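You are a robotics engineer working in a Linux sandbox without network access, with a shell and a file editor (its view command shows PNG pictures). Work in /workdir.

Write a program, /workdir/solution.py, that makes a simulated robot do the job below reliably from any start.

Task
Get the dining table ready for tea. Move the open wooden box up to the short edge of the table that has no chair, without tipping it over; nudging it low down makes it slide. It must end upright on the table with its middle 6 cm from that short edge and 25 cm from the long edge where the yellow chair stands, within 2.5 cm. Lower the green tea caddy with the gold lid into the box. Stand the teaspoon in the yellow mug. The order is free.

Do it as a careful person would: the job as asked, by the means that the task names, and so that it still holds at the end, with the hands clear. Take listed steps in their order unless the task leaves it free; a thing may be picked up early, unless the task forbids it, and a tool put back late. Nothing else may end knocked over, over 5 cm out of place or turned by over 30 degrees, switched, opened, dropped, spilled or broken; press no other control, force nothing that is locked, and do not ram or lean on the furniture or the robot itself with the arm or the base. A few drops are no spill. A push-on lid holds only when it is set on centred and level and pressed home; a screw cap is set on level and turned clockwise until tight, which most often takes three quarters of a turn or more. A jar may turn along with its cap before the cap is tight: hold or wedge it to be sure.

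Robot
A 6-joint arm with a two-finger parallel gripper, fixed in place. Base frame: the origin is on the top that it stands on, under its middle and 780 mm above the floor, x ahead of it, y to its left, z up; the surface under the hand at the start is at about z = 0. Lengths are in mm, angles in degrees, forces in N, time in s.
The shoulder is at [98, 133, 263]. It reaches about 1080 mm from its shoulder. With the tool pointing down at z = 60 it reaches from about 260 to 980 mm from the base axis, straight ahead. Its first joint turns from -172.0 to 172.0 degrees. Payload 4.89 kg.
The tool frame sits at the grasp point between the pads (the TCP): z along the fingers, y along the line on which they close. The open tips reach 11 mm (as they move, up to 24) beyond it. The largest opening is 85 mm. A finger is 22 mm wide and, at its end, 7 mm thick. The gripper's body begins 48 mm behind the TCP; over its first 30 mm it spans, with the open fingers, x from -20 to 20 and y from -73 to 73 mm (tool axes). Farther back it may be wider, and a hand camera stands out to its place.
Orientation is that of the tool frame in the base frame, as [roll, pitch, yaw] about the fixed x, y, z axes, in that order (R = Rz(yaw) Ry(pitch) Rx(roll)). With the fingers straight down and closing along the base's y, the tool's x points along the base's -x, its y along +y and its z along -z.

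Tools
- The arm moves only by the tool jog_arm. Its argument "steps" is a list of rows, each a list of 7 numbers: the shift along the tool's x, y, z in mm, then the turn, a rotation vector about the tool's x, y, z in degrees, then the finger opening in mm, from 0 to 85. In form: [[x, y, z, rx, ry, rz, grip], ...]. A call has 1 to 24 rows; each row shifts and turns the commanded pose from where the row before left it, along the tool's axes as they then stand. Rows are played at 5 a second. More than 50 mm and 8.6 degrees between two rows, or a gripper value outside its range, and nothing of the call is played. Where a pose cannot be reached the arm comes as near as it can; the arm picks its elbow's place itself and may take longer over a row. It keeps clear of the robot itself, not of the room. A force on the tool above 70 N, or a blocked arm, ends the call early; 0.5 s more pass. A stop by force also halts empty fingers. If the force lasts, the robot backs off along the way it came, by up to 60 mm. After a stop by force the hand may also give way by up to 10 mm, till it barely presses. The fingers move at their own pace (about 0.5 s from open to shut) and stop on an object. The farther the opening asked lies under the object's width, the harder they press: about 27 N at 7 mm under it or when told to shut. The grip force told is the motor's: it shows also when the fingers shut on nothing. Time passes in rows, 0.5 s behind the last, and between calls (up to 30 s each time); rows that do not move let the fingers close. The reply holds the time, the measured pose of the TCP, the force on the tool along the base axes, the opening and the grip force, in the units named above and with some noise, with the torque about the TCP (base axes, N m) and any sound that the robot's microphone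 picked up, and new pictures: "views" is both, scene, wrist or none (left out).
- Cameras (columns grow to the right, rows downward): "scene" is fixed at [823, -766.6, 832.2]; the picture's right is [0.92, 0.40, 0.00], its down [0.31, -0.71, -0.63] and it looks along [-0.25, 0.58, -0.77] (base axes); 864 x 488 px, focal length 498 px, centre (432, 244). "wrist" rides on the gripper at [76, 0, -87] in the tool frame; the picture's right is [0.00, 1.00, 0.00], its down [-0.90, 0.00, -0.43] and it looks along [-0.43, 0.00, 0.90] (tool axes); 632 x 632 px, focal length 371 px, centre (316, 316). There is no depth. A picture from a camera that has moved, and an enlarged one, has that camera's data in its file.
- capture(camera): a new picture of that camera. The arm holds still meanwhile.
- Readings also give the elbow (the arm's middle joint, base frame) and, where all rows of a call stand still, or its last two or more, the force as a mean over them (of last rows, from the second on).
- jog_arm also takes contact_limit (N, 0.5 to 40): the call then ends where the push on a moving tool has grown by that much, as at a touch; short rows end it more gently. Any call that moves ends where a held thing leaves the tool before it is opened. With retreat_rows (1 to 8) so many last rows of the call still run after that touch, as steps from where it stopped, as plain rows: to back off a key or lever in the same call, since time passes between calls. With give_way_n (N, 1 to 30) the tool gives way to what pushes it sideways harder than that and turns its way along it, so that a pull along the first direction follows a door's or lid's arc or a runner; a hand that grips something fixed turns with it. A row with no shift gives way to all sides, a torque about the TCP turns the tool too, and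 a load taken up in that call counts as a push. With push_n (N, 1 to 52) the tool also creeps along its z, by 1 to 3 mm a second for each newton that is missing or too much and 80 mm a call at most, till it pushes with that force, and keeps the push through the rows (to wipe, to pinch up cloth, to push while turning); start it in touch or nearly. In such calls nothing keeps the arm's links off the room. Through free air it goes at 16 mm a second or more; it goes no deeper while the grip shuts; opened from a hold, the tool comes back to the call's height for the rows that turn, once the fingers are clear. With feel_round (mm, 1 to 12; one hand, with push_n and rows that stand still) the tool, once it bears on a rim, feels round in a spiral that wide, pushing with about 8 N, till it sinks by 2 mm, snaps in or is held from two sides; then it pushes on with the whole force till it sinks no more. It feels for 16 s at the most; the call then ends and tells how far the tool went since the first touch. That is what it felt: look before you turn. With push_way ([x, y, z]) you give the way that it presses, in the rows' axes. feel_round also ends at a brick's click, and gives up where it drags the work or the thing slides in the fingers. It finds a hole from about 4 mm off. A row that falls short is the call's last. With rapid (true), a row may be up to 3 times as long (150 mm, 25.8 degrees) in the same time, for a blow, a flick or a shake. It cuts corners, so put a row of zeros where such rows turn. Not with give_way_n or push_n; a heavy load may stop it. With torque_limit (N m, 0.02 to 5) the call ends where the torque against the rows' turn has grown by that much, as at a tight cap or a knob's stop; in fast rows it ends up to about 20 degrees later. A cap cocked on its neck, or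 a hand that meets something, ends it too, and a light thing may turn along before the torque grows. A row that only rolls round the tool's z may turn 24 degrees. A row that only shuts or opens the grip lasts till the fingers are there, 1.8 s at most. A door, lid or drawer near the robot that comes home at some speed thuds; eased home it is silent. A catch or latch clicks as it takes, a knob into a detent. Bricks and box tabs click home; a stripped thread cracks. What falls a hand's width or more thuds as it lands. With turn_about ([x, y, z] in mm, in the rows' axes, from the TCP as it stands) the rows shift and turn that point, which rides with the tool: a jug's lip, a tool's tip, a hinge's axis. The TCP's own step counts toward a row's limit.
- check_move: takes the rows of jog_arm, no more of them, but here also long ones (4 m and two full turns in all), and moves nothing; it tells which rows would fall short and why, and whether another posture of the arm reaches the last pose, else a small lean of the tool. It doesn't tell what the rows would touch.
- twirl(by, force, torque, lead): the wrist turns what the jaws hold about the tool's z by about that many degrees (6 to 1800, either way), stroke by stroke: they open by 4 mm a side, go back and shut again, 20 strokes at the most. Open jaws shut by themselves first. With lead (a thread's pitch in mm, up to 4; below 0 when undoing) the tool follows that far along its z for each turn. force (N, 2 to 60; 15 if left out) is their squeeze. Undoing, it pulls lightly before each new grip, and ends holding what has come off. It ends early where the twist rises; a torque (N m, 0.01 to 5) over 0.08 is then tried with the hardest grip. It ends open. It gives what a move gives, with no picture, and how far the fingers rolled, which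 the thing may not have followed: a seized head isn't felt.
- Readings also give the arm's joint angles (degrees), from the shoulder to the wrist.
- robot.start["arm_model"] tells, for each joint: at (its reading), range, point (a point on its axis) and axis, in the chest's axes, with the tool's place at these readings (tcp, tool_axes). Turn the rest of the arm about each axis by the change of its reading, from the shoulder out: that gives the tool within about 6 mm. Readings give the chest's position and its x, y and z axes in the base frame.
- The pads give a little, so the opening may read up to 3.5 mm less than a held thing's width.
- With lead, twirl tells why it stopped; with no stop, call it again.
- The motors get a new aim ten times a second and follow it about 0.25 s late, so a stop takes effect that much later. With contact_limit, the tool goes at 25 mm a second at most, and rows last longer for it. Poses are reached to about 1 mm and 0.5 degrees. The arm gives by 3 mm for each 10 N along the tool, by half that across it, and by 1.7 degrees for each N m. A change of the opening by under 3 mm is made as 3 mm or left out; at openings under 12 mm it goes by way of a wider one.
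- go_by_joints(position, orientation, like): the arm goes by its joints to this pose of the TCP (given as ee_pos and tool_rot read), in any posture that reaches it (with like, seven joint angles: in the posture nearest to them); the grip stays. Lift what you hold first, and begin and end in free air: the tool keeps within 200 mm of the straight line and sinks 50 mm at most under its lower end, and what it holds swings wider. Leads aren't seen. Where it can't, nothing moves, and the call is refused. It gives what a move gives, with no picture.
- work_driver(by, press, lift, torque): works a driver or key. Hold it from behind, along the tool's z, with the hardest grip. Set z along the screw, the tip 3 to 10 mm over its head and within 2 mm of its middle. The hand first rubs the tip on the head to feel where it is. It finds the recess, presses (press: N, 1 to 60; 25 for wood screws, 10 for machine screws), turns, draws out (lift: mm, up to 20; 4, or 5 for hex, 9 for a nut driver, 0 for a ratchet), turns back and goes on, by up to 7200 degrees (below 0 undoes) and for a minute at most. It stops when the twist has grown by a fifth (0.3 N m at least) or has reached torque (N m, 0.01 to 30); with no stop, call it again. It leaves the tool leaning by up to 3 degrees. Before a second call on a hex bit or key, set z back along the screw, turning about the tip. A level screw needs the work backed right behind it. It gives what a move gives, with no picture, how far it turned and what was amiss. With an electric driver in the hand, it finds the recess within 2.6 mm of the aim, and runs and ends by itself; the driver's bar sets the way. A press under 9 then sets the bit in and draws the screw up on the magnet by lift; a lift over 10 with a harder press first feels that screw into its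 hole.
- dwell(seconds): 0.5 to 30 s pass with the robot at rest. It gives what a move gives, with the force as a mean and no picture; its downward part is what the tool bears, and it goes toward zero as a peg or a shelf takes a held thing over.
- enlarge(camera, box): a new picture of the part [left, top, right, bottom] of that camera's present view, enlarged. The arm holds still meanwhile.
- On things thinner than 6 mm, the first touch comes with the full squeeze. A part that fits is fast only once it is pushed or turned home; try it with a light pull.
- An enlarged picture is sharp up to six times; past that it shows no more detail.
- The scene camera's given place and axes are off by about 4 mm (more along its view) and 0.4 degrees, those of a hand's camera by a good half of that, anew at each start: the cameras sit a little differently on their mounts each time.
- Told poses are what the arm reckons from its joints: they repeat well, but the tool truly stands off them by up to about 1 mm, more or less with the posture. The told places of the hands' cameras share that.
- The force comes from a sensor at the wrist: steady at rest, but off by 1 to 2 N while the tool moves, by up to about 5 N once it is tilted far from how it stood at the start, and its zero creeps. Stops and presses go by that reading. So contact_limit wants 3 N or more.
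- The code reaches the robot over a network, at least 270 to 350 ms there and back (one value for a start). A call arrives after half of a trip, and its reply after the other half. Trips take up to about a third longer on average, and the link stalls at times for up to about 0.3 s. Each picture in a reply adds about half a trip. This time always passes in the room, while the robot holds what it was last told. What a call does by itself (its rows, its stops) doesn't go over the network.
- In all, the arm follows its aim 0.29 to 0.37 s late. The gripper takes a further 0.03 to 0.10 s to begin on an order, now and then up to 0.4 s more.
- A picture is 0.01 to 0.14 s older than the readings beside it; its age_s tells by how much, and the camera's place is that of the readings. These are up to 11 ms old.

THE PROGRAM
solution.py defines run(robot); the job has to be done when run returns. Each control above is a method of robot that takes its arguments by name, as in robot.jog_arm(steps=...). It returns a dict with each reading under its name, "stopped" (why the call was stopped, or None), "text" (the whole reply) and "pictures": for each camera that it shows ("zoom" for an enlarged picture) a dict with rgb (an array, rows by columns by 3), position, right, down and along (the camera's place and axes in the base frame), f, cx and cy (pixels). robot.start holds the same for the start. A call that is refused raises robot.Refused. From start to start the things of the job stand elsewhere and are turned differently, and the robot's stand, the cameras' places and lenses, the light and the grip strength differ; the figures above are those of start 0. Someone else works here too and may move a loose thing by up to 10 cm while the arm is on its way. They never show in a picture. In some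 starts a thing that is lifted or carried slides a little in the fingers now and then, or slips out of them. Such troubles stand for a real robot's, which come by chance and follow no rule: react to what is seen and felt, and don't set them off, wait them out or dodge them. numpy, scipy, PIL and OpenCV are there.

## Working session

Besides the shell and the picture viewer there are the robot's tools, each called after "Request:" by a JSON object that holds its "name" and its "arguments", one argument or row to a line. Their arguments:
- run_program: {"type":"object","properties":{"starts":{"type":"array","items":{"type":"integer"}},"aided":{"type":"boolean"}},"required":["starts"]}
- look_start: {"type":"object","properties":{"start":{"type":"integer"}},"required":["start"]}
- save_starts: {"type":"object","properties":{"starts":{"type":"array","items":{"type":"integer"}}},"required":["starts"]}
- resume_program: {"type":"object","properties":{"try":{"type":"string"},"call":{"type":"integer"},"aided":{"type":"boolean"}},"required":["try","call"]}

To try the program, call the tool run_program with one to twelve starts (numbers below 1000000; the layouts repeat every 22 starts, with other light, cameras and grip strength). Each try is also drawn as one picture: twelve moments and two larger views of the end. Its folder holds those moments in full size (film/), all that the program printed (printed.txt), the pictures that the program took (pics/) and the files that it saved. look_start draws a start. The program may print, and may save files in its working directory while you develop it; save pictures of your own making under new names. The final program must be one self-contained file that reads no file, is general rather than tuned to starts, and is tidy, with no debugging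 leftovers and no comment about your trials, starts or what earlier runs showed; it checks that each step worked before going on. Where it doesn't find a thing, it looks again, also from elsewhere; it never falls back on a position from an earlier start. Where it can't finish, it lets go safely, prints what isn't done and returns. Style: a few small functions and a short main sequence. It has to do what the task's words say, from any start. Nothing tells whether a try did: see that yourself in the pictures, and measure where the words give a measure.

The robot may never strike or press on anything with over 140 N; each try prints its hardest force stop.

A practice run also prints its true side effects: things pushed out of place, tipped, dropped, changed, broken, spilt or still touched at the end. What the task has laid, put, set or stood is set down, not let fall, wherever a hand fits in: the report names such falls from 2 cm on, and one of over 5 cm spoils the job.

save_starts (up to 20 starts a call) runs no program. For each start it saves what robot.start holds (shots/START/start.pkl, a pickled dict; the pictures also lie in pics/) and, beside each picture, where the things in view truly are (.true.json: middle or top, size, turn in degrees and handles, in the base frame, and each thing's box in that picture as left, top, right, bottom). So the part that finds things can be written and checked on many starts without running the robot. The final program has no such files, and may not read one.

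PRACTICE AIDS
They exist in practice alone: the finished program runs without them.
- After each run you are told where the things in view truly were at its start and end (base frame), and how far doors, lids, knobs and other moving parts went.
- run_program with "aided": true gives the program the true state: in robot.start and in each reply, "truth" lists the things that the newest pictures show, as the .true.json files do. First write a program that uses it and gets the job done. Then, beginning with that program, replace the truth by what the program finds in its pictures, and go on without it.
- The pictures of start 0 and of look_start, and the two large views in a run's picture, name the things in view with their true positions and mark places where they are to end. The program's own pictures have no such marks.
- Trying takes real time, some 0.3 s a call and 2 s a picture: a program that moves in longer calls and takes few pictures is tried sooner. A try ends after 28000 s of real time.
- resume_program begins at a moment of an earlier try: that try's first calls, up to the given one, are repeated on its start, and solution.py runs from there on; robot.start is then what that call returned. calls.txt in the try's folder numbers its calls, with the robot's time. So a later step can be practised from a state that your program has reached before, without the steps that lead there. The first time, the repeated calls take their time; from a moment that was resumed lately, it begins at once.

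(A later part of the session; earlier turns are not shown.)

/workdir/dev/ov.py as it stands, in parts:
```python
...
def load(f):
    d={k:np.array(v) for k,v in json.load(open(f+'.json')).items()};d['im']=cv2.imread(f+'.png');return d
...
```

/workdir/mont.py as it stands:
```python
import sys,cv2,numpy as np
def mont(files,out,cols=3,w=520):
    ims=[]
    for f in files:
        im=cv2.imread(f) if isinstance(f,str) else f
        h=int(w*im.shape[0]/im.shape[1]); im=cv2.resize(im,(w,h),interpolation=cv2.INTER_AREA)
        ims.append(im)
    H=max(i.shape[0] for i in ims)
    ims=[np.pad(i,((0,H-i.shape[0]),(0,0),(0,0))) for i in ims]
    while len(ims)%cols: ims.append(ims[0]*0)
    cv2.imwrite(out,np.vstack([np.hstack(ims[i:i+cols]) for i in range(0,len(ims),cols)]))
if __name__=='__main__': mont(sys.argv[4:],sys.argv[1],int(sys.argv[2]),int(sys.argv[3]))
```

```bash
cd /workdir; ls; ls runs; cat dev/a_geom.py
```

```text
dev
mont.py
pics
runs
shots
solution.py
start0
t1.py
t2.py
t3.py
003_start0
004_start11
005_start11
006_start7
007_start1
007_start11
007_start21
007_start8
008_start0
008_start10
008_start12
008_start13
008_start14
008_start2
008_start21
008_start3
008_start4
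008_start5
008_start6
008_start9
009_start8
009_start9
"""Get the table ready for tea: spoon into the mug, caddy into the box, box to the edge.

Lengths are in mm and angles in degrees. Places lie on the table top, z = 0.
"""
from collections import namedtuple
from functools import lru_cache
from itertools import product

import cv2
import numpy as np
from scipy.optimize import minimize
from scipy.spatial.transform import Rotation

UP = np.array([0.0, 0.0, 1.0])
FROM_SHORT_EDGE, FROM_LONG_EDGE = 60, 250

BOX_LENGTH, BOX_WIDTH, BOX_HEIGHT, BOX_WALL = 200, 110, 85, 6
CADDY_WIDTH, LID_WIDTH, CADDY_HEIGHT = 72, 75.4, 102
MUG_RADIUS, MUG_HEIGHT, MUG_HANDLE, MUG_FLOOR = 39, 92, 78, 4
SPOON_LENGTH = 134

OPEN = 85
SPOON_OPENING = 32
SPOON_HOLD = 22                         # from the handle's end
SPOON_LEAN = 20                         # from upright, as it is set into the mug
PAD_CORNER = np.array([-11.0, 0, 23])   # the fingertips' rear corner, in tool axes
CADDY_HOLD = 75                         # any lower and the knuckles touch the lid

# A thing's middle, and the way of its length, its lid's tab, its handle or its bowl.
Place = namedtuple("Place", "at yaw")
Pose = namedtuple("Pose", "at axes")


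class Trouble(Exception):
    """A step did not go as planned."""


# ---------------------------------------------------------------- geometry

def turn(axis, angle):
    return Rotation.from_euler(axis, angle, degrees=True).as_matrix()


def wrap(angle, period=360):
    return (angle + period / 2) % period - period / 2


def way(angle):
    return np.array([np.cos(np.radians(angle)), np.sin(np.radians(angle)), 0.0])


def bearing(vector):
    return np.degrees(np.arctan2(vector[1], vector[0]))


def gap(a, b):
    return np.linalg.norm((a - b)[:2])


def attitude(heading, tilt=0, lean=0):
    """Fingers down, camera toward heading; tilt swings them to the camera, lean sideways."""
    return turn("z", heading) @ np.diag([1.0, -1, -1]) @ turn("x", lean) @ turn("y", tilt)


def raised(pose, height):
    return Pose(pose.at + height * UP, pose.axes)


def block(low, high, spacing=1000):
    """Points of a cuboid: its corners, or a grid of the given spacing."""
    counts = np.ceil(np.abs(np.subtract(high, low)) / spacing).astype(int) + 1
    return np.array(list(product(*map(np.linspace, low, high, counts))))


def tip_reach(opening):
    return np.interp(opening, [0, 32, 55, 72, 85], [24, 23, 20, 16, 11])


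@lru_cache(maxsize=None)
def hand_points(opening):
    """Points that fill the gripper and its camera, in tool axes."""
    half, tip = opening / 2, tip_reach(opening)
    finger = np.vstack([block((-11, half, tip - 22), (11, half + 8, tip), 12),
                        block((-13, half, tip - 32), (13, half + 18, tip - 22), 12),
                        block((-19, half, -48), (19, half + 30, tip - 32), 14),
                        block((-20, 0, -78), (20, 50 + 0.55 * half, -48), 20)])
    body = np.vstack([block((-28, -40, -200), (28, 40, -78), 25),
                      block((-40, -25, -200), (40, 25, -78), 25),
                      block((-56, -16, -115), (-32, 16, -79), 16),
                      block((40, -13, -115), (98, 13, -81), 16)])
    return np.vstack([finger, finger * [1, -1, 1], body])


def clearance(points, things):
    """The least distance from the points to the standing things."""
    sizes = {"box": [(0, BOX_LENGTH / 2, BOX_WIDTH / 2, 0, BOX_HEIGHT)],
             "caddy": [(3, LID_WIDTH / 2 + 4, LID_WIDTH / 2, 0, CADDY_HEIGHT + BOX_WALL)],
             "mug": [(0, 0, 0, MUG_RADIUS, MUG_HEIGHT), (50, MUG_HANDLE - 58, 0, 8, MUG_HEIGHT)],
             "spoon": [(0, SPOON_LENGTH / 2 - 12, 0, 13, 12)],
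             "stood spoon": [(0, 0, 0, 55, 130)]}
    least = 1000.0
    for name, place in things.items():
        local = (points - place.at) @ turn("z", place.yaw)
        for ahead, length, width, radius, height in sizes[name]:
            flat = np.abs(local[:, :2] - [ahead, 0]) - [length, width]
            side = np.linalg.norm(np.maximum(flat, 0), axis=1) + np.minimum(flat.max(1), 0) - radius
            top = local[:, 2] - height
            apart = np.hypot(np.maximum(side, 0), np.maximum(top, 0))
            least = min(least, (apart + np.minimum(np.maximum(side, top), 0)).min())
    return least


# ---------------------------------------------------------------- the arm

class Arm:
    """Moves the tool between poses of the base frame and knows what it can reach."""

    def __init__(self, robot):
        self.robot, self.state, self.opening = robot, robot.start, OPEN
        model = robot.start["arm_model"]
        points = np.array(model["point"]) + robot.start["chest position"]
        across = np.array(model["axis"][1])
        links = np.linalg.norm(np.cross(np.diff(points, axis=0), across), axis=1)
        tool = np.array(model["tcp"]) + robot.start["chest position"]
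        centre = points[6] + (points[5] - points[6]) @ model["axis"][6] * np.array(model["axis"][6])
        self.pivot = points[0]
        self.offset = (centre - self.pivot) @ across
        self.stretch = links[2] + links[3]
        self.wrist = np.linalg.norm(centre - points[5])
        self.hand = np.linalg.norm(tool - centre)

    @property
    def pose(self):
        axes = Rotation.from_euler("xyz", self.state["tool_rot"], degrees=True).as_matrix()
        return Pose(np.array(self.state["ee_pos"]), axes)

    @property
    def width(self):
        return self.state["grip_width"]

    def posture(self, pose):
        """The first and last joint's angles, the spare stretch, and the wrist's housings."""
        x, _, z = pose.axes.T
        centre = pose.at - self.hand * z
        swing = bearing(centre - self.pivot) - np.degrees(
            np.arcsin(min(1, self.offset / gap(centre, self.pivot))))
        across = way(swing + 90)
        link = np.cross(z, across) / np.linalg.norm(np.cross(z, across))
        knee = centre - self.wrist * link
        roll = np.degrees(np.arctan2(np.cross(x, link) @ z, -link @ x))
        spare = self.stretch - np.linalg.norm(knee - self.offset * across - self.pivot)
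        housings = np.array([centre, knee, knee - 70 * across, knee - 140 * across])
        return swing, roll, spare, housings

    def reaches(self, pose):
        _, roll, spare, _ = self.posture(pose)
        return abs(roll) < 171 and spare > 10

    def room(self, poses, opening, things, load=()):
        """How far hand, wrist and load stay off the things at these poses; < 0: no way."""
        if not all(map(self.reaches, poses)):
            return -1000
        points = np.vstack([hand_points(opening), np.reshape(load, (-1, 3))])
        hand = np.vstack([pose.at + points @ pose.axes.T for pose in poses])
        housings = np.vstack([self.posture(pose)[3] for pose in poses])
        return min(clearance(hand, things), clearance(housings, things) - 55,
                   housings[:, 2].min() - 55)

    def unwound(self, pose):
        """Place, swing from upright and heading, the last counted as the wrist winds it."""
        axis = np.cross(pose.axes[:, 2], UP)
        sine = np.linalg.norm(axis)
        swing = axis / max(sine, 1e-9) * np.arctan2(sine, -pose.axes[2, 2])
        heading = bearing(Rotation.from_rotvec(-swing).apply(pose.axes[:, 0]))
        first, roll, _, _ = self.posture(pose)
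        wound = first + 180 - roll
        return np.r_[pose.at, swing, wound + wrap(heading - wound)]

    def path(self, start, end, step=45):
        """Poses on the straight way, near enough to each other to be rows."""
        first = self.unwound(start)
        change = self.unwound(end) - first
        angle = np.hypot(np.degrees(np.linalg.norm(change[3:6])), change[6])
        count = int(max(np.linalg.norm(change[:3]) / step, angle / 7.5)) + 1
        states = first + np.linspace(0, 1, count + 1)[:, None] * change
        return [Pose(s[:3], Rotation.from_rotvec(s[3:6]).as_matrix() @ attitude(s[6])) for s in states]

    def play(self, poses, **options):
        """Send the poses as rows; tell whether the robot stopped them."""
        rows = [[*(a.axes.T @ (b.at - a.at)),
                 *Rotation.from_matrix(a.axes.T @ b.axes).as_rotvec(degrees=True), self.opening]
                for a, b in zip(poses, poses[1:] + poses[-1:])]
        for first in range(0, len(rows), 24):
            steps = np.array(rows[first:first + 24], float).tolist()
            self.state = self.robot.jog_arm(steps=steps, **options)
            if self.state["stopped"]:
                return True
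        return False

    def move(self, *stops, step=45):
        """Go through free air by way of these poses."""
        poses = [self.pose]
        for stop in stops:
            poses += self.path(poses[-1], stop, step)[1:]
        if self.play(poses):
            raise Trouble(f"the arm was stopped ({self.state['stopped']})")
        if np.linalg.norm(self.pose.at - stops[-1].at) > 8:
            raise Trouble("the arm fell short of its aim")

    def feel(self, end, force=5, step=8):
        """Go slowly toward a pose; tell whether the tool met something on the way."""
        return self.play(self.path(self.pose, end, step), contact_limit=force)

    def travel(self, end, things, load=(), step=45):
        """Go up, across and down to a pose, no higher than it takes to clear the things."""
        start, best = self.pose, None
        for level in range(0, 400, 20):
            tops = [raised(pose, max(0, level - pose.at[2])) for pose in (start, end)]
            room = self.room(self.path(*tops, 25), self.opening, things, load)
            if best is None or room > best[0]:
                best = room, tops
            if room >= 18:
                break
        if best[0] < 5:
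            raise Trouble("there is no free way for the arm")
        self.move(*best[1], end, step=step)

    def grip(self, opening):
        self.opening = opening
        self.play([self.pose] * 2)
```

```bash
cd /workdir; cat dev/b_truth.py; cat dev/c_task.py; cat dev/exp2.py
```

```text
import pickle
NAMES={"box":"wooden tea box","caddy":"green tea caddy","mug":"yellow mug","spoon":"teaspoon"}
def true_place(name,t):
    c=np.array([*t['centre'][:2],0.])
    return {"box":Place(c,t['yaw']+90),"caddy":Place(c,t['yaw']-90),"mug":Place(c-19.5*way(t['yaw']),t['yaw']),"spoon":Place(c,t['yaw']+90)}[name]
class Eyes:
    def __init__(s,robot,arm):
        s.robot,s.arm,s.things,s.n=robot,arm,{},0
        s.T={t['name']:t for t in robot.start['truth']}
        s.goal=Place(np.array([*s.T['yellow mug']['centre'][:2],0.])+[-233,-489,0],43.6)
    def snap(s,tag):
        r=s.robot.capture(camera='wrist');s.n+=1
        old=dict(s.T);s.T.update({t['name']:t for t in r['truth']})
        pic=dict(r['pictures']['wrist']);rgb=pic.pop('rgb');pic['png']=cv2.imencode('.jpg',rgb,[1,98])[1]
        pickle.dump(dict(pic=pic,truth=s.T,tag=tag,pose=tuple(s.arm.pose),width=s.arm.width,known={k:tuple(v) for k,v in s.things.items()}),open(f'v{s.n:02d}.pkl','wb'))
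        ch=[f"{k}:{t['centre']} y{t['yaw']} t{t['tilt']}" for k,n in NAMES.items() for t in [s.T[n]] if np.abs(np.subtract(t['centre'],old[n]['centre'])).max()>2]
        print(s.n,tag,s.arm.state['clock'],s.arm.state['ee_pos'],s.arm.width,*ch,file=open('log.txt','a'))
    def survey(s):
        s.arm.grip(OPEN)
        for az in (-70,-35,0,35)[::1 if bearing(s.arm.pose.at)<-17 else -1]:
            s.arm.travel(Pose(s.arm.pivot*[1,1,0]+560*way(az)+520*UP,attitude(az+180)),s.things);s.snap('survey')
        s.things={k:true_place(k,s.T[n]) for k,n in NAMES.items()}
    def stayed(s,name,tol):
        s.snap('stayed '+name);old=s.things[name];new=s.things[name]=true_place(name,s.T[NAMES[name]])
        return gap(old.at,new.at)<tol
    def inspect(s,name):
        at=s.things[name].at;az=bearing(at-s.arm.pivot)
        for back in range(20,300,20):
            pose=Pose(at-back*way(az)+260*UP,attitude(az+180))
            if s.arm.reaches(pose): break
        s.arm.grip(OPEN);s.arm.travel(pose,s.things);s.snap('inspect '+name);s.things[name]=true_place(name,s.T[NAMES[name]])
    def shift_box(s,after):
        if 'caddy' in s.things and in_box(s.things['caddy'],s.things['box']): s.things['caddy']=Place(after.at,after.yaw+90)
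        s.things['box']=after


# ---------------------------------------------------------------- the spoon

def spoon_in_hand(tilt):
    """Points along the held spoon in tool axes, from the handle's end to the tip."""
    along = np.linspace(-SPOON_HOLD, SPOON_LENGTH - SPOON_HOLD, 8)[:, None]
    return PAD_CORNER + (along * [1, 0, 0] + [0, 0, -5]) @ turn("y", tilt)


def plan_spoon_stand(arm, things, tilt):
    """The pose that stands the held spoon on the mug's floor, and the room it has."""
    mug, load, options = things["mug"], spoon_in_hand(tilt), []
    for aside in range(-120, 121, 20):
        heading = bearing(arm.pivot - mug.at) + aside
        axes = attitude(heading, tilt + SPOON_LEAN - 90)
        pose = Pose(mug.at + 12 * way(heading) + MUG_FLOOR * UP - axes @ load[-1], axes)
        room = arm.room([pose, raised(pose, MUG_HEIGHT + 25)], SPOON_OPENING, others(things, "mug"))
        options.append((min(room, 40) - 0.05 * abs(aside), pose))
    return max(options, key=lambda option: option[0])


def plan_spoon_grip(arm, things):
    """A pinch near the handle's end, tilted to the bowl as far as there is room."""
    spoon, options = things["spoon"], []
    hold = spoon.at - (SPOON_LENGTH / 2 - SPOON_HOLD) * way(spoon.yaw)
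    for tilt, askew in product((30, 20, 10, 0, -10), (0, 6, -6, 12, -12)):
        axes = attitude(spoon.yaw + askew, tilt)
        pose = Pose(hold - axes @ PAD_CORNER, axes)
        room = arm.room([raised(pose, h) for h in (0, 40, 80, 120)], SPOON_OPENING,
                        others(things, "spoon"))
        if room > 4:
            options.append((min(room, 20) + 0.3 * tilt - 0.7 * abs(askew), pose, tilt))
    if not options:
        raise Trouble("there is no room to pinch the spoon")
    return max(options, key=lambda option: option[0])[1:]


def pick_spoon(arm, eyes):
    """Pinch the spoon off the table; return the tool's tilt against it."""
    arm.grip(SPOON_OPENING)
    for _ in range(4):
        pose, tilt = plan_spoon_grip(arm, eyes.things)
        arm.travel(raised(pose, 120), eyes.things)
        if eyes.stayed("spoon", 6):
            break
    else:
        raise Trouble("the spoon keeps moving")
    pose, tilt = plan_spoon_grip(arm, eyes.things)
    arm.travel(raised(pose, 100), eyes.things)
    if arm.feel(raised(pose, 14)) or not eyes.stayed("spoon", 6):
        raise Trouble("the way down to the spoon has changed")
    if not arm.feel(raised(pose, -6), force=4, step=2) or arm.pose.at[2] > pose.at[2] + 4:
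        raise Trouble("the fingertips did not find the table")
    arm.move(raised(arm.pose, 1))
    arm.grip(0)
    check_hold(arm, "spoon")
    del eyes.things["spoon"]
    arm.move(raised(arm.pose, 40), step=15)
    check_hold(arm, "spoon")
    return tilt


def stand_spoon(arm, eyes):
    """Take the spoon by its handle and set it down in the mug, bowl first."""
    eyes.inspect("mug")
    tilt = pick_spoon(arm, eyes)
    for _ in range(4):
        room, pose = plan_spoon_stand(arm, eyes.things, tilt)
        if room < 0:
            raise Trouble("there is no room at the mug")
        arm.travel(raised(pose, MUG_HEIGHT + 25), eyes.things, spoon_in_hand(tilt), step=30)
        check_hold(arm, "spoon")
        if eyes.stayed("mug", 5):
            break
    else:
        raise Trouble("the mug keeps moving")
    if arm.feel(raised(pose, 22), force=3) or not eyes.stayed("mug", 12):
        raise Trouble("the spoon missed the mug")
    arm.feel(raised(pose, -8), force=3, step=2)
    check_hold(arm, "spoon")
    arm.grip(SPOON_OPENING)
    eyes.things["stood spoon"] = eyes.things["mug"]
    back = Pose(arm.pose.at - 50 * arm.pose.axes[:, 2], arm.pose.axes)
    arm.move(back, raised(back, 50), step=20)


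# ---------------------------------------------------------------- the caddy

def plan_upright(arm, place, height, opening, things):
    """Of the two upright poses over a place, half a turn apart, the better one."""
    options = []
    for heading in (place.yaw, place.yaw + 180):
        pose = Pose(place.at + height * UP, attitude(heading))
        room = arm.room([raised(pose, h) for h in (0, 30, 60, BOX_HEIGHT + 20)], opening, things)
        options.append((min(room, 15) - 0.01 * abs(arm.posture(pose)[1]), room, pose))
    _, room, pose = max(options, key=lambda option: option[0])
    if room < 1:
        raise Trouble("the caddy cannot be handled there")
    return pose


def plan_caddy_drop(arm, things):
    """The pose that stands the caddy amid the box, the fingers toward its ends."""
    box = things["box"]
    return plan_upright(arm, Place(box.at, box.yaw + 90), CADDY_HOLD + BOX_WALL, OPEN,
                        others(things, "box", "caddy"))


def pick_caddy(arm, eyes):
    """Take the caddy by the two sides that have neither tab nor hinge."""
    arm.grip(OPEN)
    for _ in range(5):
        pose = plan_upright(arm, eyes.things["caddy"], CADDY_HOLD, OPEN, others(eyes.things, "caddy"))
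        arm.travel(raised(pose, 70), eyes.things)
        if eyes.stayed("caddy", 2):
            break
    else:
        raise Trouble("the caddy keeps moving")
    pose = plan_upright(arm, eyes.things["caddy"], CADDY_HOLD, OPEN, others(eyes.things, "caddy"))
    arm.move(raised(pose, 55))
    if arm.feel(pose, force=4) or not eyes.stayed("caddy", 6):
        raise Trouble("the way down to the caddy has changed")
    arm.grip(60)
    check_hold(arm, "caddy")
    del eyes.things["caddy"]
    arm.move(raised(arm.pose, 30), step=10)
    check_hold(arm, "caddy")


def lower_caddy(arm, eyes):
    """Lower the caddy into the box until it stands on the box's floor."""
    eyes.inspect("box")
    plan_caddy_drop(arm, eyes.things)
    eyes.inspect("caddy")
    pick_caddy(arm, eyes)
    load = block((-38, -38, 0), (38, 38, CADDY_HOLD), 20)
    for _ in range(4):
        pose = plan_caddy_drop(arm, eyes.things)
        arm.travel(raised(pose, BOX_HEIGHT + 20), eyes.things, load, step=25)
        check_hold(arm, "caddy")
        if eyes.stayed("box", 3):
            break
    else:
        raise Trouble("the box keeps moving")
    if not arm.feel(raised(pose, -10), step=5) or arm.pose.at[2] > pose.at[2] + 30:
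        raise Trouble("the caddy did not come to stand on the box's floor")
    check_hold(arm, "caddy")
    arm.grip(OPEN)
    eyes.things["caddy"] = Place(arm.pose.at * [1, 1, 0], eyes.things["box"].yaw + 90)
    arm.move(raised(arm.pose, 70), step=15)


# ---------------------------------------------------------------- the box

def plan_push(arm, box, goal, side, things):
    """Two fingertips low on one wall, pushing the box level with its goal.

    Returns the push's merit, its first and last pose, the opening and the box's new place.
    """
    heading = box.yaw + side
    most = abs((goal.at - box.at) @ way(heading)) / 8
    twist = np.clip(wrap(goal.yaw - box.yaw, 180), -most, most)
    distance = (goal.at - box.at) @ way(heading + twist)
    after = Place(box.at + distance * way(heading + twist / 2), box.yaw + twist)
    depth, opening = (BOX_WIDTH / 2, OPEN) if side % 180 else (BOX_LENGTH / 2, 60)
    outline = block((-BOX_LENGTH / 2, -BOX_WIDTH / 2, 5), (BOX_LENGTH / 2, BOX_WIDTH / 2, 5), 15)
    swept = np.vstack([at + outline @ turn("z", box.yaw).T for at in np.linspace(box.at, after.at, 12)])

    def behind(place, lean, back):
        ahead = way(place.yaw + side)
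        axes = attitude(place.yaw + side + 180, -15, lean)
        tips = axes @ [-11, 0, tip_reach(opening)]
        lowest = (hand_points(opening) @ axes[2]).min()
        return Pose(place.at - (depth + back) * ahead - tips * [1, 1, 0] + (12 - lowest) * UP, axes)

    options = []
    for lean in (0, 15, -15, 30, -30):
        first, last = behind(box, lean, 14), behind(after, lean, 0)
        poses = arm.path(first, last) + [raised(first, 60), raised(first, 110), raised(last, 110)]
        room = min(arm.room(poses, opening, things), clearance(swept, things))
        options.append((min(room, 20) - 0.2 * abs(lean), first, last, opening, after))
    return max(options, key=lambda option: option[0])


def choose_push(arm, things, goal):
    """The first of the one or two pushes that take the box to its goal."""
    box = things["box"]
    inside = ["caddy"] if "caddy" in things and in_box(things["caddy"], box) else []
    things = others(things, "box", *inside)
    sides = [side for side in (0, 180, 90, 270) if (goal.at - box.at) @ way(box.yaw + side) > 7]
    options = []
    for rank, side in enumerate(sides):
        push = plan_push(arm, box, goal, side, things)
        rest = [plan_push(arm, push[-1], goal, other, things)[0] for other in sides if other != side]
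        if push[0] > 0:
            options.append((min([push[0], *rest]) - 5 * rank, push[1:]))
    if not options:
        raise Trouble("there is no room to push the box")
    return max(options, key=lambda option: option[0])[1]


def slide_box(arm, eyes):
    """Nudge the box low down, along and then toward the short edge."""
    eyes.inspect("box")
    for _ in range(10):
        if gap(eyes.things["box"].at, eyes.goal.at) < 10:
            return
        first, last, opening, after = choose_push(arm, eyes.things, eyes.goal)
        arm.grip(opening)
        arm.travel(raised(first, 110), eyes.things)
        if not eyes.stayed("box", 5):
            continue
        if arm.feel(first, step=15) or arm.feel(last, force=15, step=15):
            raise Trouble("the push met something")
        clear = Pose(last.at + 14 * way(bearing(last.axes[:, 0])), last.axes)
        arm.move(clear, raised(clear, 110), step=25)
        eyes.shift_box(after)
        eyes.inspect("box")


# ---------------------------------------------------------------- the job

def others(things, *names):
    return {name: place for name, place in things.items() if name not in names}


def in_box(caddy, box):
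    along, across, _ = np.abs((caddy.at - box.at) @ turn("z", box.yaw))
    return along < (BOX_LENGTH - CADDY_WIDTH) / 2 + 5 and across < (BOX_WIDTH - CADDY_WIDTH) / 2 + 5


def check_hold(arm, name):
    low, high = {"spoon": (4, 18), "caddy": (68, 80)}[name]
    if not low < arm.width < high:
        raise Trouble(f"the {name} is not in the fingers")


def run(robot):
    arm = Arm(robot)
    eyes = Eyes(robot, arm)
    eyes.survey()
    todo = [stand_spoon, lower_caddy, slide_box]
    for step in todo * 3:
        if step not in todo: continue
        try:
            step(arm, eyes)
            todo.remove(step)
        except Trouble as trouble:
            print("TROUBLE", step.__name__, trouble, arm.state["clock"], arm.state["ee_pos"], arm.width, arm.state["stopped"])
            eyes.snap("trouble")
            arm.grip(max(arm.opening, 32) if arm.width < 50 else OPEN)
            if arm.pose.at[2] < 200: arm.move(raised(arm.pose, 200 - arm.pose.at[2]))
            eyes.survey()
    eyes.inspect("mug")


def run(robot):
    arm = Arm(robot)
    T={t['name']:t for t in robot.start['truth']}
    c=true_place('caddy',T['green tea caddy'])
    sc=robot.start['pictures']['scene']
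    def zoom(P,w):
        D=P-sc['position'];x=sc['cx']+sc['f']*(D@sc['right'])/(D@sc['along']);y=sc['cy']+sc['f']*(D@sc['down'])/(D@sc['along'])
        r=robot.enlarge(camera='scene',box=[int(max(0,x-w)),int(max(0,y-w*.56)),int(min(863,x+w)),int(min(487,y+w*.56))])
        T.update({t['name']:t for t in r['truth']})
        return T['green tea caddy lid']['now'],T['green tea caddy']['tilt'],T['green tea caddy']['foot_top_z']
    for z in (74,73,72,71,70,76,78,82,88):
        c=true_place('caddy',T['green tea caddy'])
        pose=plan_upright(arm,c,z,OPEN,{})
        if arm.pose.at[2]>200: arm.move(raised(pose,200))
        arm.move(raised(pose,45));arm.feel(pose);arm.move(pose);z0=arm.pose.at[2]
        arm.grip(0);s=arm.state
        a=(z,z0,s['ee_pos'][2],s['grip_width'],s['finger_force'],s['contact_force'][2])
        arm.move(raised(pose,15),step=10);robot.dwell(seconds=1)
        b=zoom(pose.at+15*UP,40);w=arm.width
        arm.feel(raised(pose,-4),step=3,force=4);arm.grip(OPEN)
        arm.move(raised(pose,45));d=zoom(pose.at,80)
        print(a,'lifted',w,b,'after',d)
```

```bash
cd /workdir; ls runs/008_start9 runs/008_start9/film | head -80; cat runs/008_start9/log.txt | cut -c1-260; cat runs/009_start8/printed.txt; cat runs/009_start9/printed.txt | tail -5; sed -n 1,80p runs/008_start9/calls.txt | cut -c1-200
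```

```text
runs/008_start9:
calls.txt
film
film.png
log.txt
pics
printed.txt
solution.py
v01.pkl
v02.pkl
v03.pkl
v04.pkl
v05.pkl
v06.pkl
v07.pkl
v08.pkl
v09.pkl
v10.pkl
v11.pkl
v12.pkl
v13.pkl
v14.pkl
v15.pkl
v16.pkl
v17.pkl
v18.pkl
v19.pkl
v20.pkl
v21.pkl
v22.pkl
v23.pkl
v24.pkl
v25.pkl
v26.pkl
v27.pkl
v28.pkl
v29.pkl
v30.pkl
v31.pkl
v32.pkl
v33.pkl
v34.pkl
v35.pkl
v36.pkl
v37.pkl
v38.pkl
v39.pkl
v40.pkl
v41.pkl
v42.pkl
v43.pkl
v44.pkl
v45.pkl
v46.pkl
v47.pkl
v48.pkl
v49.pkl
v50.pkl
v51.pkl
v52.pkl
v53.pkl

runs/008_start9/film:
00_0s.png
01_18s.png
02_36s.png
03_54s.png
04_74s.png
05_96s.png
06_110s.png
07_137s.png
08_164s.png
09_196s.png
10_238s.png
11_266s.png
1 survey 5.0 [251.4, -527.1, 520.2] 85.3
2 survey 8.8 [518.6, -319.8, 519.5] 85.3
3 survey 12.5 [620.5, -0.1, 520.2] 85.3
4 survey 16.4 [519.7, 320.6, 520.7] 85.3
5 inspect mug 22.5 [849.0, -48.0, 260.9] 85.3
6 stayed spoon 28.6 [599.9, -207.1, 144.9] 31.9
7 stayed spoon 35.7 [600.4, -208.4, 39.4] 31.9
8 stayed mug 48.2 [877.1, -47.4, 235.1] 10.5 spoon:[881.0, -48.0, 186.0] y87.0 t70
9 stayed mug 53.9 [877.4, -49.1, 139.4] 10.5 spoon:[882.0, -50.0, 90.0] y87.0 t71
10 inspect box 67.8 [510.2, -416.5, 261.2] 84.8 spoon:[889.0, -49.0, 65.0] y80.0 t64
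11 inspect caddy 72.2 [383.2, -524.4, 259.6] 84.8
12 stayed caddy 76.6 [393.8, -540.9, 144.6] 84.8
13 stayed caddy 81.9 [393.9, -541.0, 74.5] 84.8
14 stayed box 89.6 [523.6, -430.9, 186.0] 76.4 box:[631.0, -346.0, 43.0] y-49.0 t0 caddy:[534.0, -445.0, 68.0] y-139.0 t30
15 stayed box 93.0 [631.8, -346.0, 184.6] 76.4 box:[741.0, -268.0, 43.0] y-52.0 t0 caddy:[640.0, -361.0, 67.0] y-142.0 t30
16 stayed box 96.4 [741.2, -268.5, 185.8] 76.4 box:[855.0, -196.0, 43.0] y-56.0 t0 caddy:[750.0, -284.0, 68.0] y-146.0 t31
17 stayed box 99.7 [855.0, -195.1, 186.1] 76.4 box:[970.0, -126.0, 43.0] y-59.0 t0 caddy:[863.0, -212.0, 67.0] y-150.0 t31 mug:[903.0, -55.0, 46.0] y-6.0 t0 spoon:[899.0, -41.0, 65.0] y124.0 t63
18 trouble 99.7 [855.0, -195.1, 186.1] 76.4
19 survey 110.0 [518.7, 320.2, 521.1] 85.3 caddy:[867.0, -236.0, 48.0] y-159.0 t0
20 survey 113.7 [619.9, -0.6, 519.4] 85.3
21 survey 117.3 [520.1, -321.3, 518.9] 85.3
22 survey 121.0 [252.6, -527.5, 521.6] 85.3
23 inspect box 128.4 [930.7, -120.1, 261.0] 85.3
24 trouble 128.4 [930.7, -120.1, 261.0] 85.3
25 survey 136.9 [518.5, 320.7, 520.4] 85.3
26 survey 140.7 [621.0, -0.1, 518.0] 85.3
27 survey 144.6 [519.3, -321.2, 519.5] 85.3
28 survey 148.3 [252.3, -527.1, 521.1] 85.3
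29 inspect box 155.8 [929.0, -119.4, 258.1] 85.3
30 trouble 155.8 [929.0, -119.4, 258.1] 85.3
31 survey 164.4 [516.3, 319.1, 519.2] 85.3
32 survey 168.1 [621.0, -0.1, 520.7] 85.3
33 survey 172.1 [519.2, -321.5, 519.0] 85.3
34 survey 176.0 [251.2, -525.6, 520.0] 85.3
35 inspect box 183.4 [930.1, -121.5, 257.5] 85.3
36 trouble 183.4 [930.1, -121.5, 257.5] 85.3
37 survey 192.0 [518.4, 320.0, 520.9] 85.3
38 survey 195.8 [621.1, -0.4, 518.7] 85.3
39 survey 199.6 [518.4, -321.3, 520.5] 85.3
40 survey 203.2 [251.9, -526.7, 520.6] 85.3
41 inspect box 210.5 [928.4, -118.2, 257.7] 85.3
42 trouble 210.5 [928.4, -118.2, 257.7] 85.3
43 survey 219.2 [518.1, 320.0, 520.6] 85.3
44 survey 223.0 [620.4, -0.5, 520.7] 85.3
45 survey 226.8 [518.9, -321.4, 520.9] 85.3
46 survey 230.6 [252.3, -526.6, 520.9] 85.3
47 inspect box 237.9 [931.4, -121.3, 262.2] 85.3
48 trouble 237.9 [931.4, -121.3, 262.2] 85.3
49 survey 246.4 [517.7, 320.7, 520.1] 85.3
50 survey 250.1 [621.4, 0.0, 519.9] 85.3
51 survey 254.0 [517.6, -320.9, 520.2] 85.3
52 survey 257.7 [250.5, -525.0, 520.4] 85.3
53 inspect mug 265.1 [863.8, -51.6, 260.4] 85.3
(74, np.float64(74.0), 74.0, 0.0, 29.6, 0.2) lifted 0.0 (-0.0, 0, [0.0, 95.0]) after (-0.0, 0, [0.0, 95.0])
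(73, np.float64(72.8), 73.2, 74.8, 35.9, 0.2) lifted 74.8 (-0.0, 0, [15.0, 110.0]) after (-0.0, 0, [0.0, 95.0])
(72, np.float64(71.6), 72.6, 75.6, 35.8, 2.7) lifted 75.2 (-0.0, 0, [13.0, 109.0]) after (-0.0, 0, [0.0, 95.0])
(71, np.float64(71.1), 72.1, 75.6, 35.2, 3.4) lifted 75.6 (-0.0, 0, [13.0, 108.0]) after (-0.0, 0, [0.0, 95.0])
(70, np.float64(69.6), 71.2, 76.8, 35.7, 2.8) lifted 76.8 (-0.0, 1, [12.0, 107.0]) after (-0.0, 0, [0.0, 95.0])
(76, np.float64(75.9), 76.1, 75.6, 36.7, 0.3) lifted 75.6 (0.0, 0, [15.0, 110.0]) after (-0.0, 0, [0.0, 95.0])
(78, np.float64(77.9), 78.8, 75.2, 36.6, 0.4) lifted 75.6 (0.7, 1, [0.0, 96.0]) after (0.0, 0, [0.0, 95.0])
(82, np.float64(82.1), 82.6, 75.2, 36.9, 0.3) lifted 75.2 (0.9, 1, [13.0, 109.0]) after (-0.0, 0, [0.0, 95.0])
(88, np.float64(88.4), 88.7, 75.6, 36.8, 0.1) lifted 75.6 (0.9, 1, [12.0, 109.0]) after (0.0, 0, [0.0, 95.0])
    arm.move(raised(pose,45));arm.feel(pose);arm.move(pose);z0=arm.pose.at[2]
                                             ~~~~~~~~^^^^^^
  File "solution.py", line 208, in move
    raise Trouble("the arm fell short of its aim")
<run_path>.Trouble: the arm fell short of its aim
1 1.3 s jog_arm
2 5.0 s jog_arm
3 5.4 s capture
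4 8.8 s jog_arm
5 9.2 s capture
6 12.5 s jog_arm
7 13.0 s capture
8 16.4 s jog_arm
9 16.8 s capture
10 18.3 s jog_arm
11 22.5 s jog_arm
12 23.0 s capture
13 25.0 s jog_arm
14 28.6 s jog_arm
15 29.1 s capture
16 31.1 s jog_arm
17 35.7 s jog_arm
18 36.1 s capture
19 39.1 s jog_arm
20 40.5 s jog_arm
21 42.2 s jog_arm
22 44.0 s jog_arm
23 48.2 s jog_arm
24 48.7 s capture
25 53.9 s jog_arm
26 54.2 s capture
27 58.0 s jog_arm
28 59.6 s jog_arm
29 62.0 s jog_arm
30 63.8 s jog_arm
31 67.8 s jog_arm
32 68.2 s capture
33 69.8 s jog_arm
34 72.2 s jog_arm
35 72.5 s capture
36 74.1 s jog_arm
37 76.6 s jog_arm
38 77.0 s capture
39 78.5 s jog_arm
40 81.9 s jog_arm
41 82.3 s capture
42 84.1 s jog_arm
43 86.0 s jog_arm
44 89.6 s jog_arm
45 90.0 s capture
46 93.0 s jog_arm
47 93.4 s capture
48 96.4 s jog_arm
49 96.8 s capture
50 99.7 s jog_arm
51 100.0 s capture
52 100.6 s capture
53 102.4 s jog_arm
54 103.7 s jog_arm
55 105.1 s jog_arm
56 110.0 s jog_arm
57 110.3 s capture
58 113.7 s jog_arm
59 114.0 s capture
60 117.3 s jog_arm
61 117.7 s capture
62 121.0 s jog_arm
63 121.4 s capture
64 123.0 s jog_arm
65 128.4 s jog_arm
66 128.8 s capture
67 129.4 s capture
68 131.0 s jog_arm
69 132.3 s jog_arm
70 136.9 s jog_arm
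71 137.3 s capture
72 140.7 s jog_arm
73 141.1 s capture
74 144.6 s jog_arm
75 144.9 s capture
76 148.3 s jog_arm
77 148.7 s capture
78 150.3 s jog_arm
79 155.8 s jog_arm
80 156.1 s capture
```

```bash
cd /workdir; ls runs/009_start8/pics | head -50; python3 - <<'E'
import json
t=json.load(open('shots/9/pics/000_wrist.true.json')) if False else None
import glob
print(glob.glob('shots/9/**/*',recursive=True))
for f in glob.glob('shots/9/**/*.true.json',recursive=True):
    for t in json.load(open(f)) if isinstance(json.load(open(f)),list) else [json.load(open(f))]:
        print(t)
E
```

```text
000_scene.json
000_scene.png
000_wrist.json
000_wrist.png
010_zoom.json
010_zoom.png
015_zoom.json
015_zoom.png
024_zoom.json
024_zoom.png
029_zoom.json
029_zoom.png
038_zoom.json
038_zoom.png
043_zoom.json
043_zoom.png
052_zoom.json
052_zoom.png
057_zoom.json
057_zoom.png
066_zoom.json
066_zoom.png
071_zoom.json
071_zoom.png
080_zoom.json
080_zoom.png
085_zoom.json
085_zoom.png
094_zoom.json
094_zoom.png
098_zoom.json
098_zoom.png
107_zoom.json
107_zoom.png
112_zoom.json
112_zoom.png
120_zoom.json
120_zoom.png
125_zoom.json
125_zoom.png
['shots/9/start.pkl', 'shots/9/pics', 'shots/9/pics/000_wrist.true.json', 'shots/9/pics/000_scene.png', 'shots/9/pics/000_wrist.json', 'shots/9/pics/000_scene.json', 'shots/9/pics/000_scene.true.json', 'shots/9/pics/000_wrist.png']
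{'time_s': 0.0, 'things': [{'name': 'wooden tea box', 'centre': [524.0, -430.0, 43.0], 'size': [110.0, 200.0, 85.0], 'yaw': -45.0, 'tilt': 0, 'foot_top_z': [0.0, 85.0], 'box': [5, 163, 227, 354]}, {'name': 'dining table', 'top': [364.0, 74.0, 0.0], 'size': [1320.0, 900.0], 'yaw': -46.0}, {'name': 'green tea caddy', 'centre': [394.0, -541.0, 48.0], 'size': [72.0, 72.0, 95.0], 'yaw': -121.0, 'tilt': 0, 'foot_top_z': [0.0, 95.0], 'box': [0, 97, 62, 193]}, {'name': 'teaspoon', 'centre': [584.0, -164.0, 6.0], 'size': [27.0, 134.0, 12.0], 'yaw': 20.0, 'tilt': 0, 'foot_top_z': [0.0, 12.0], 'box': [296, 275, 390, 311]}, {'name': 'yellow mug', 'centre': [883.0, -62.0, 46.0], 'size': [117.0, 78.0, 92.0], 'yaw': -45.0, 'tilt': 0, 'foot_top_z': [0.0, 92.0], 'handles': [[919.0, -99.0, 52.0]], 'box': [373, 431, 443, 510]}]}
{'time_s': 0.0, 'things': [{'name': 'wooden tea box', 'centre': [524.0, -430.0, 43.0], 'size': [110.0, 200.0, 85.0], 'yaw': -45.0, 'tilt': 0, 'foot_top_z': [0.0, 85.0], 'box': [397, 191, 484, 287]}, {'name': 'dining table', 'top': [364.0, 74.0, 0.0], 'size': [1320.0, 900.0], 'yaw': -46.0}, {'name': 'green tea caddy', 'centre': [394.0, -541.0, 48.0], 'size': [72.0, 72.0, 95.0], 'yaw': -121.0, 'tilt': 0, 'foot_top_z': [0.0, 95.0], 'box': [461, 183, 495, 222]}, {'name': 'teaspoon', 'centre': [584.0, -164.0, 6.0], 'size': [27.0, 134.0, 12.0], 'yaw': 20.0, 'tilt': 0, 'foot_top_z': [0.0, 12.0], 'box': [436, 324, 490, 369]}, {'name': 'yellow mug', 'centre': [883.0, -62.0, 46.0], 'size': [117.0, 78.0, 92.0], 'yaw': -45.0, 'tilt': 0, 'foot_top_z': [0.0, 92.0], 'handles': [[919.0, -99.0, 52.0]], 'box': [265, 394, 339, 476]}]}
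```

```bash
cd /workdir; python3 mont.py /tmp/m.png 3 640 runs/009_start8/pics/{024,038,066,080,094,120}_zoom.png; python3 mont.py /tmp/m2.png 2 632 runs/008_start9/pics/0{37,41,45}_wrist.png runs/008_start9/film/04_74s.png 2>&1 | tail -1; ls runs/008_start9/pics | head -40
```

```text
AttributeError: 'NoneType' object has no attribute 'shape'
000_scene.json
000_scene.png
000_wrist.json
000_wrist.png
004_wrist.json
004_wrist.png
006_wrist.json
006_wrist.png
009_wrist.json
009_wrist.png
011_wrist.json
011_wrist.png
015_wrist.json
015_wrist.png
019_wrist.json
019_wrist.png
023_wrist.json
023_wrist.png
032_wrist.json
032_wrist.png
035_wrist.json
035_wrist.png
043_wrist.json
043_wrist.png
046_wrist.json
046_wrist.png
050_wrist.json
050_wrist.png
054_wrist.json
054_wrist.png
059_wrist.json
059_wrist.png
061_wrist.json
061_wrist.png
064_wrist.json
064_wrist.png
066_wrist.json
066_wrist.png
067_wrist.json
067_wrist.png
```

View /tmp/m.png

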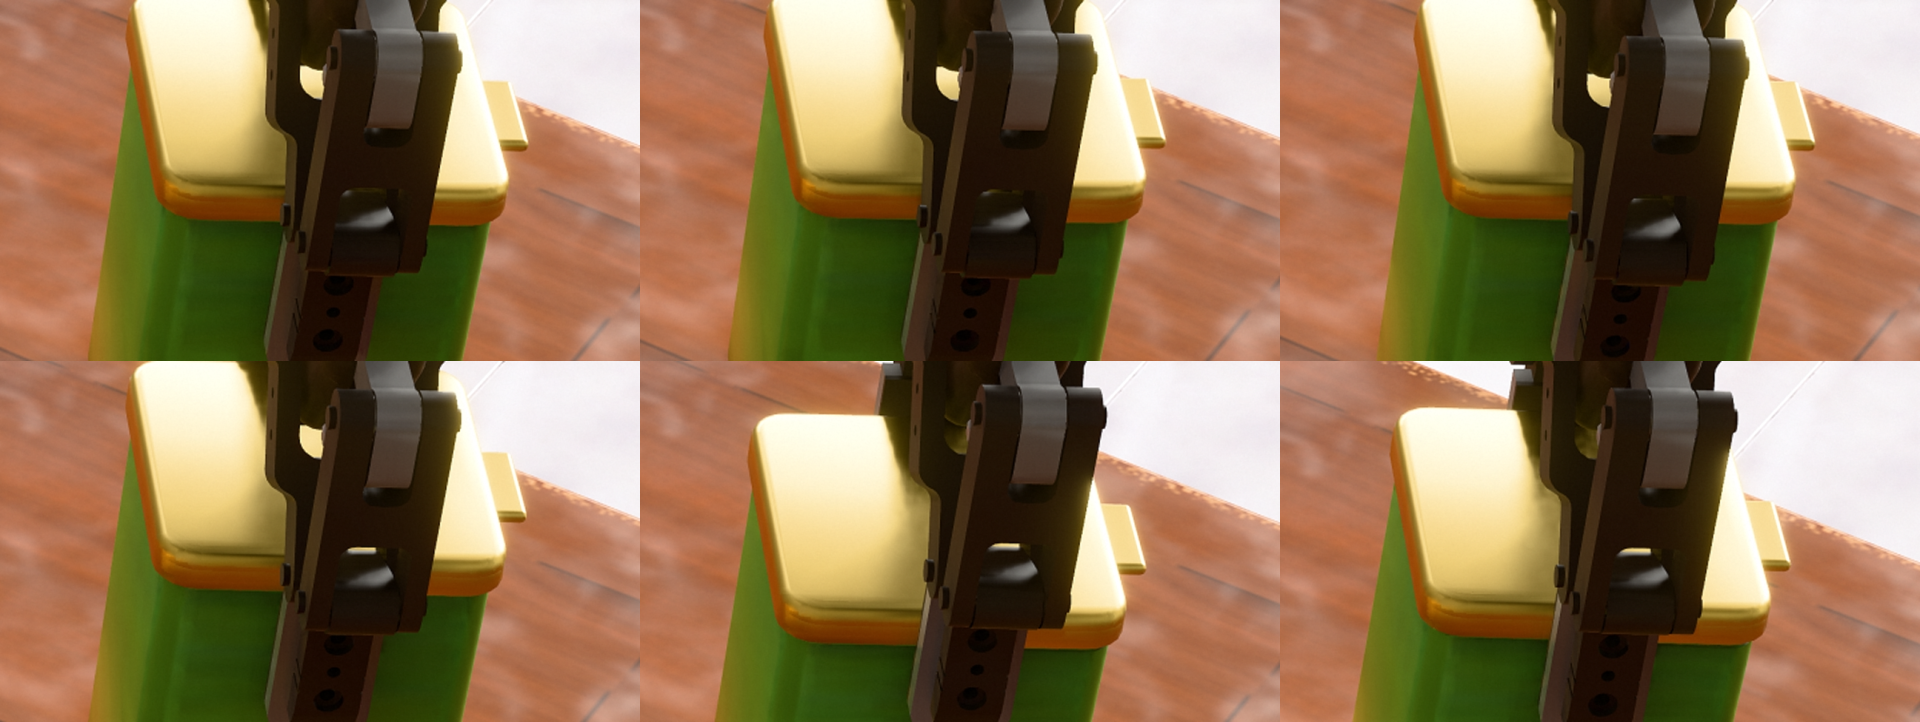

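```bash
cd /workdir; cat > dev/exp3.py <<'E'
import numpy as np
def run(robot):
    def look(tag,s):
        r=robot.capture(camera='wrist')
        T={t['name']:t for t in r['truth']}
        c=T.get('green tea caddy',{});l=T.get('green tea caddy lid',{})
        print(tag,s['ee_pos'],s['grip_width'],s['finger_force'],s['contact_force'],s['wrist_torque'],'lid',l.get('now'),c.get('centre'),c.get('yaw'),c.get('tilt'),c.get('foot_top_z'),s['stopped'])
    def jog(z,g,n=2,**k):
        return robot.jog_arm(steps=[[0,0,z/n,0,0,0,g]]*n,**k)
    print(list(robot.start.keys()))
    look('start',robot.start)
    look('grip',jog(0,60))
    look('lift5',jog(-5,60))
    look('lift15',jog(-10,60))
    look('lift30',jog(-15,60))
    look('lift110',jog(-80,60,4))
    look('dwell',robot.dwell(seconds=2))
E
cp dev/exp3.py solution.py
```

```text
(no output)
```

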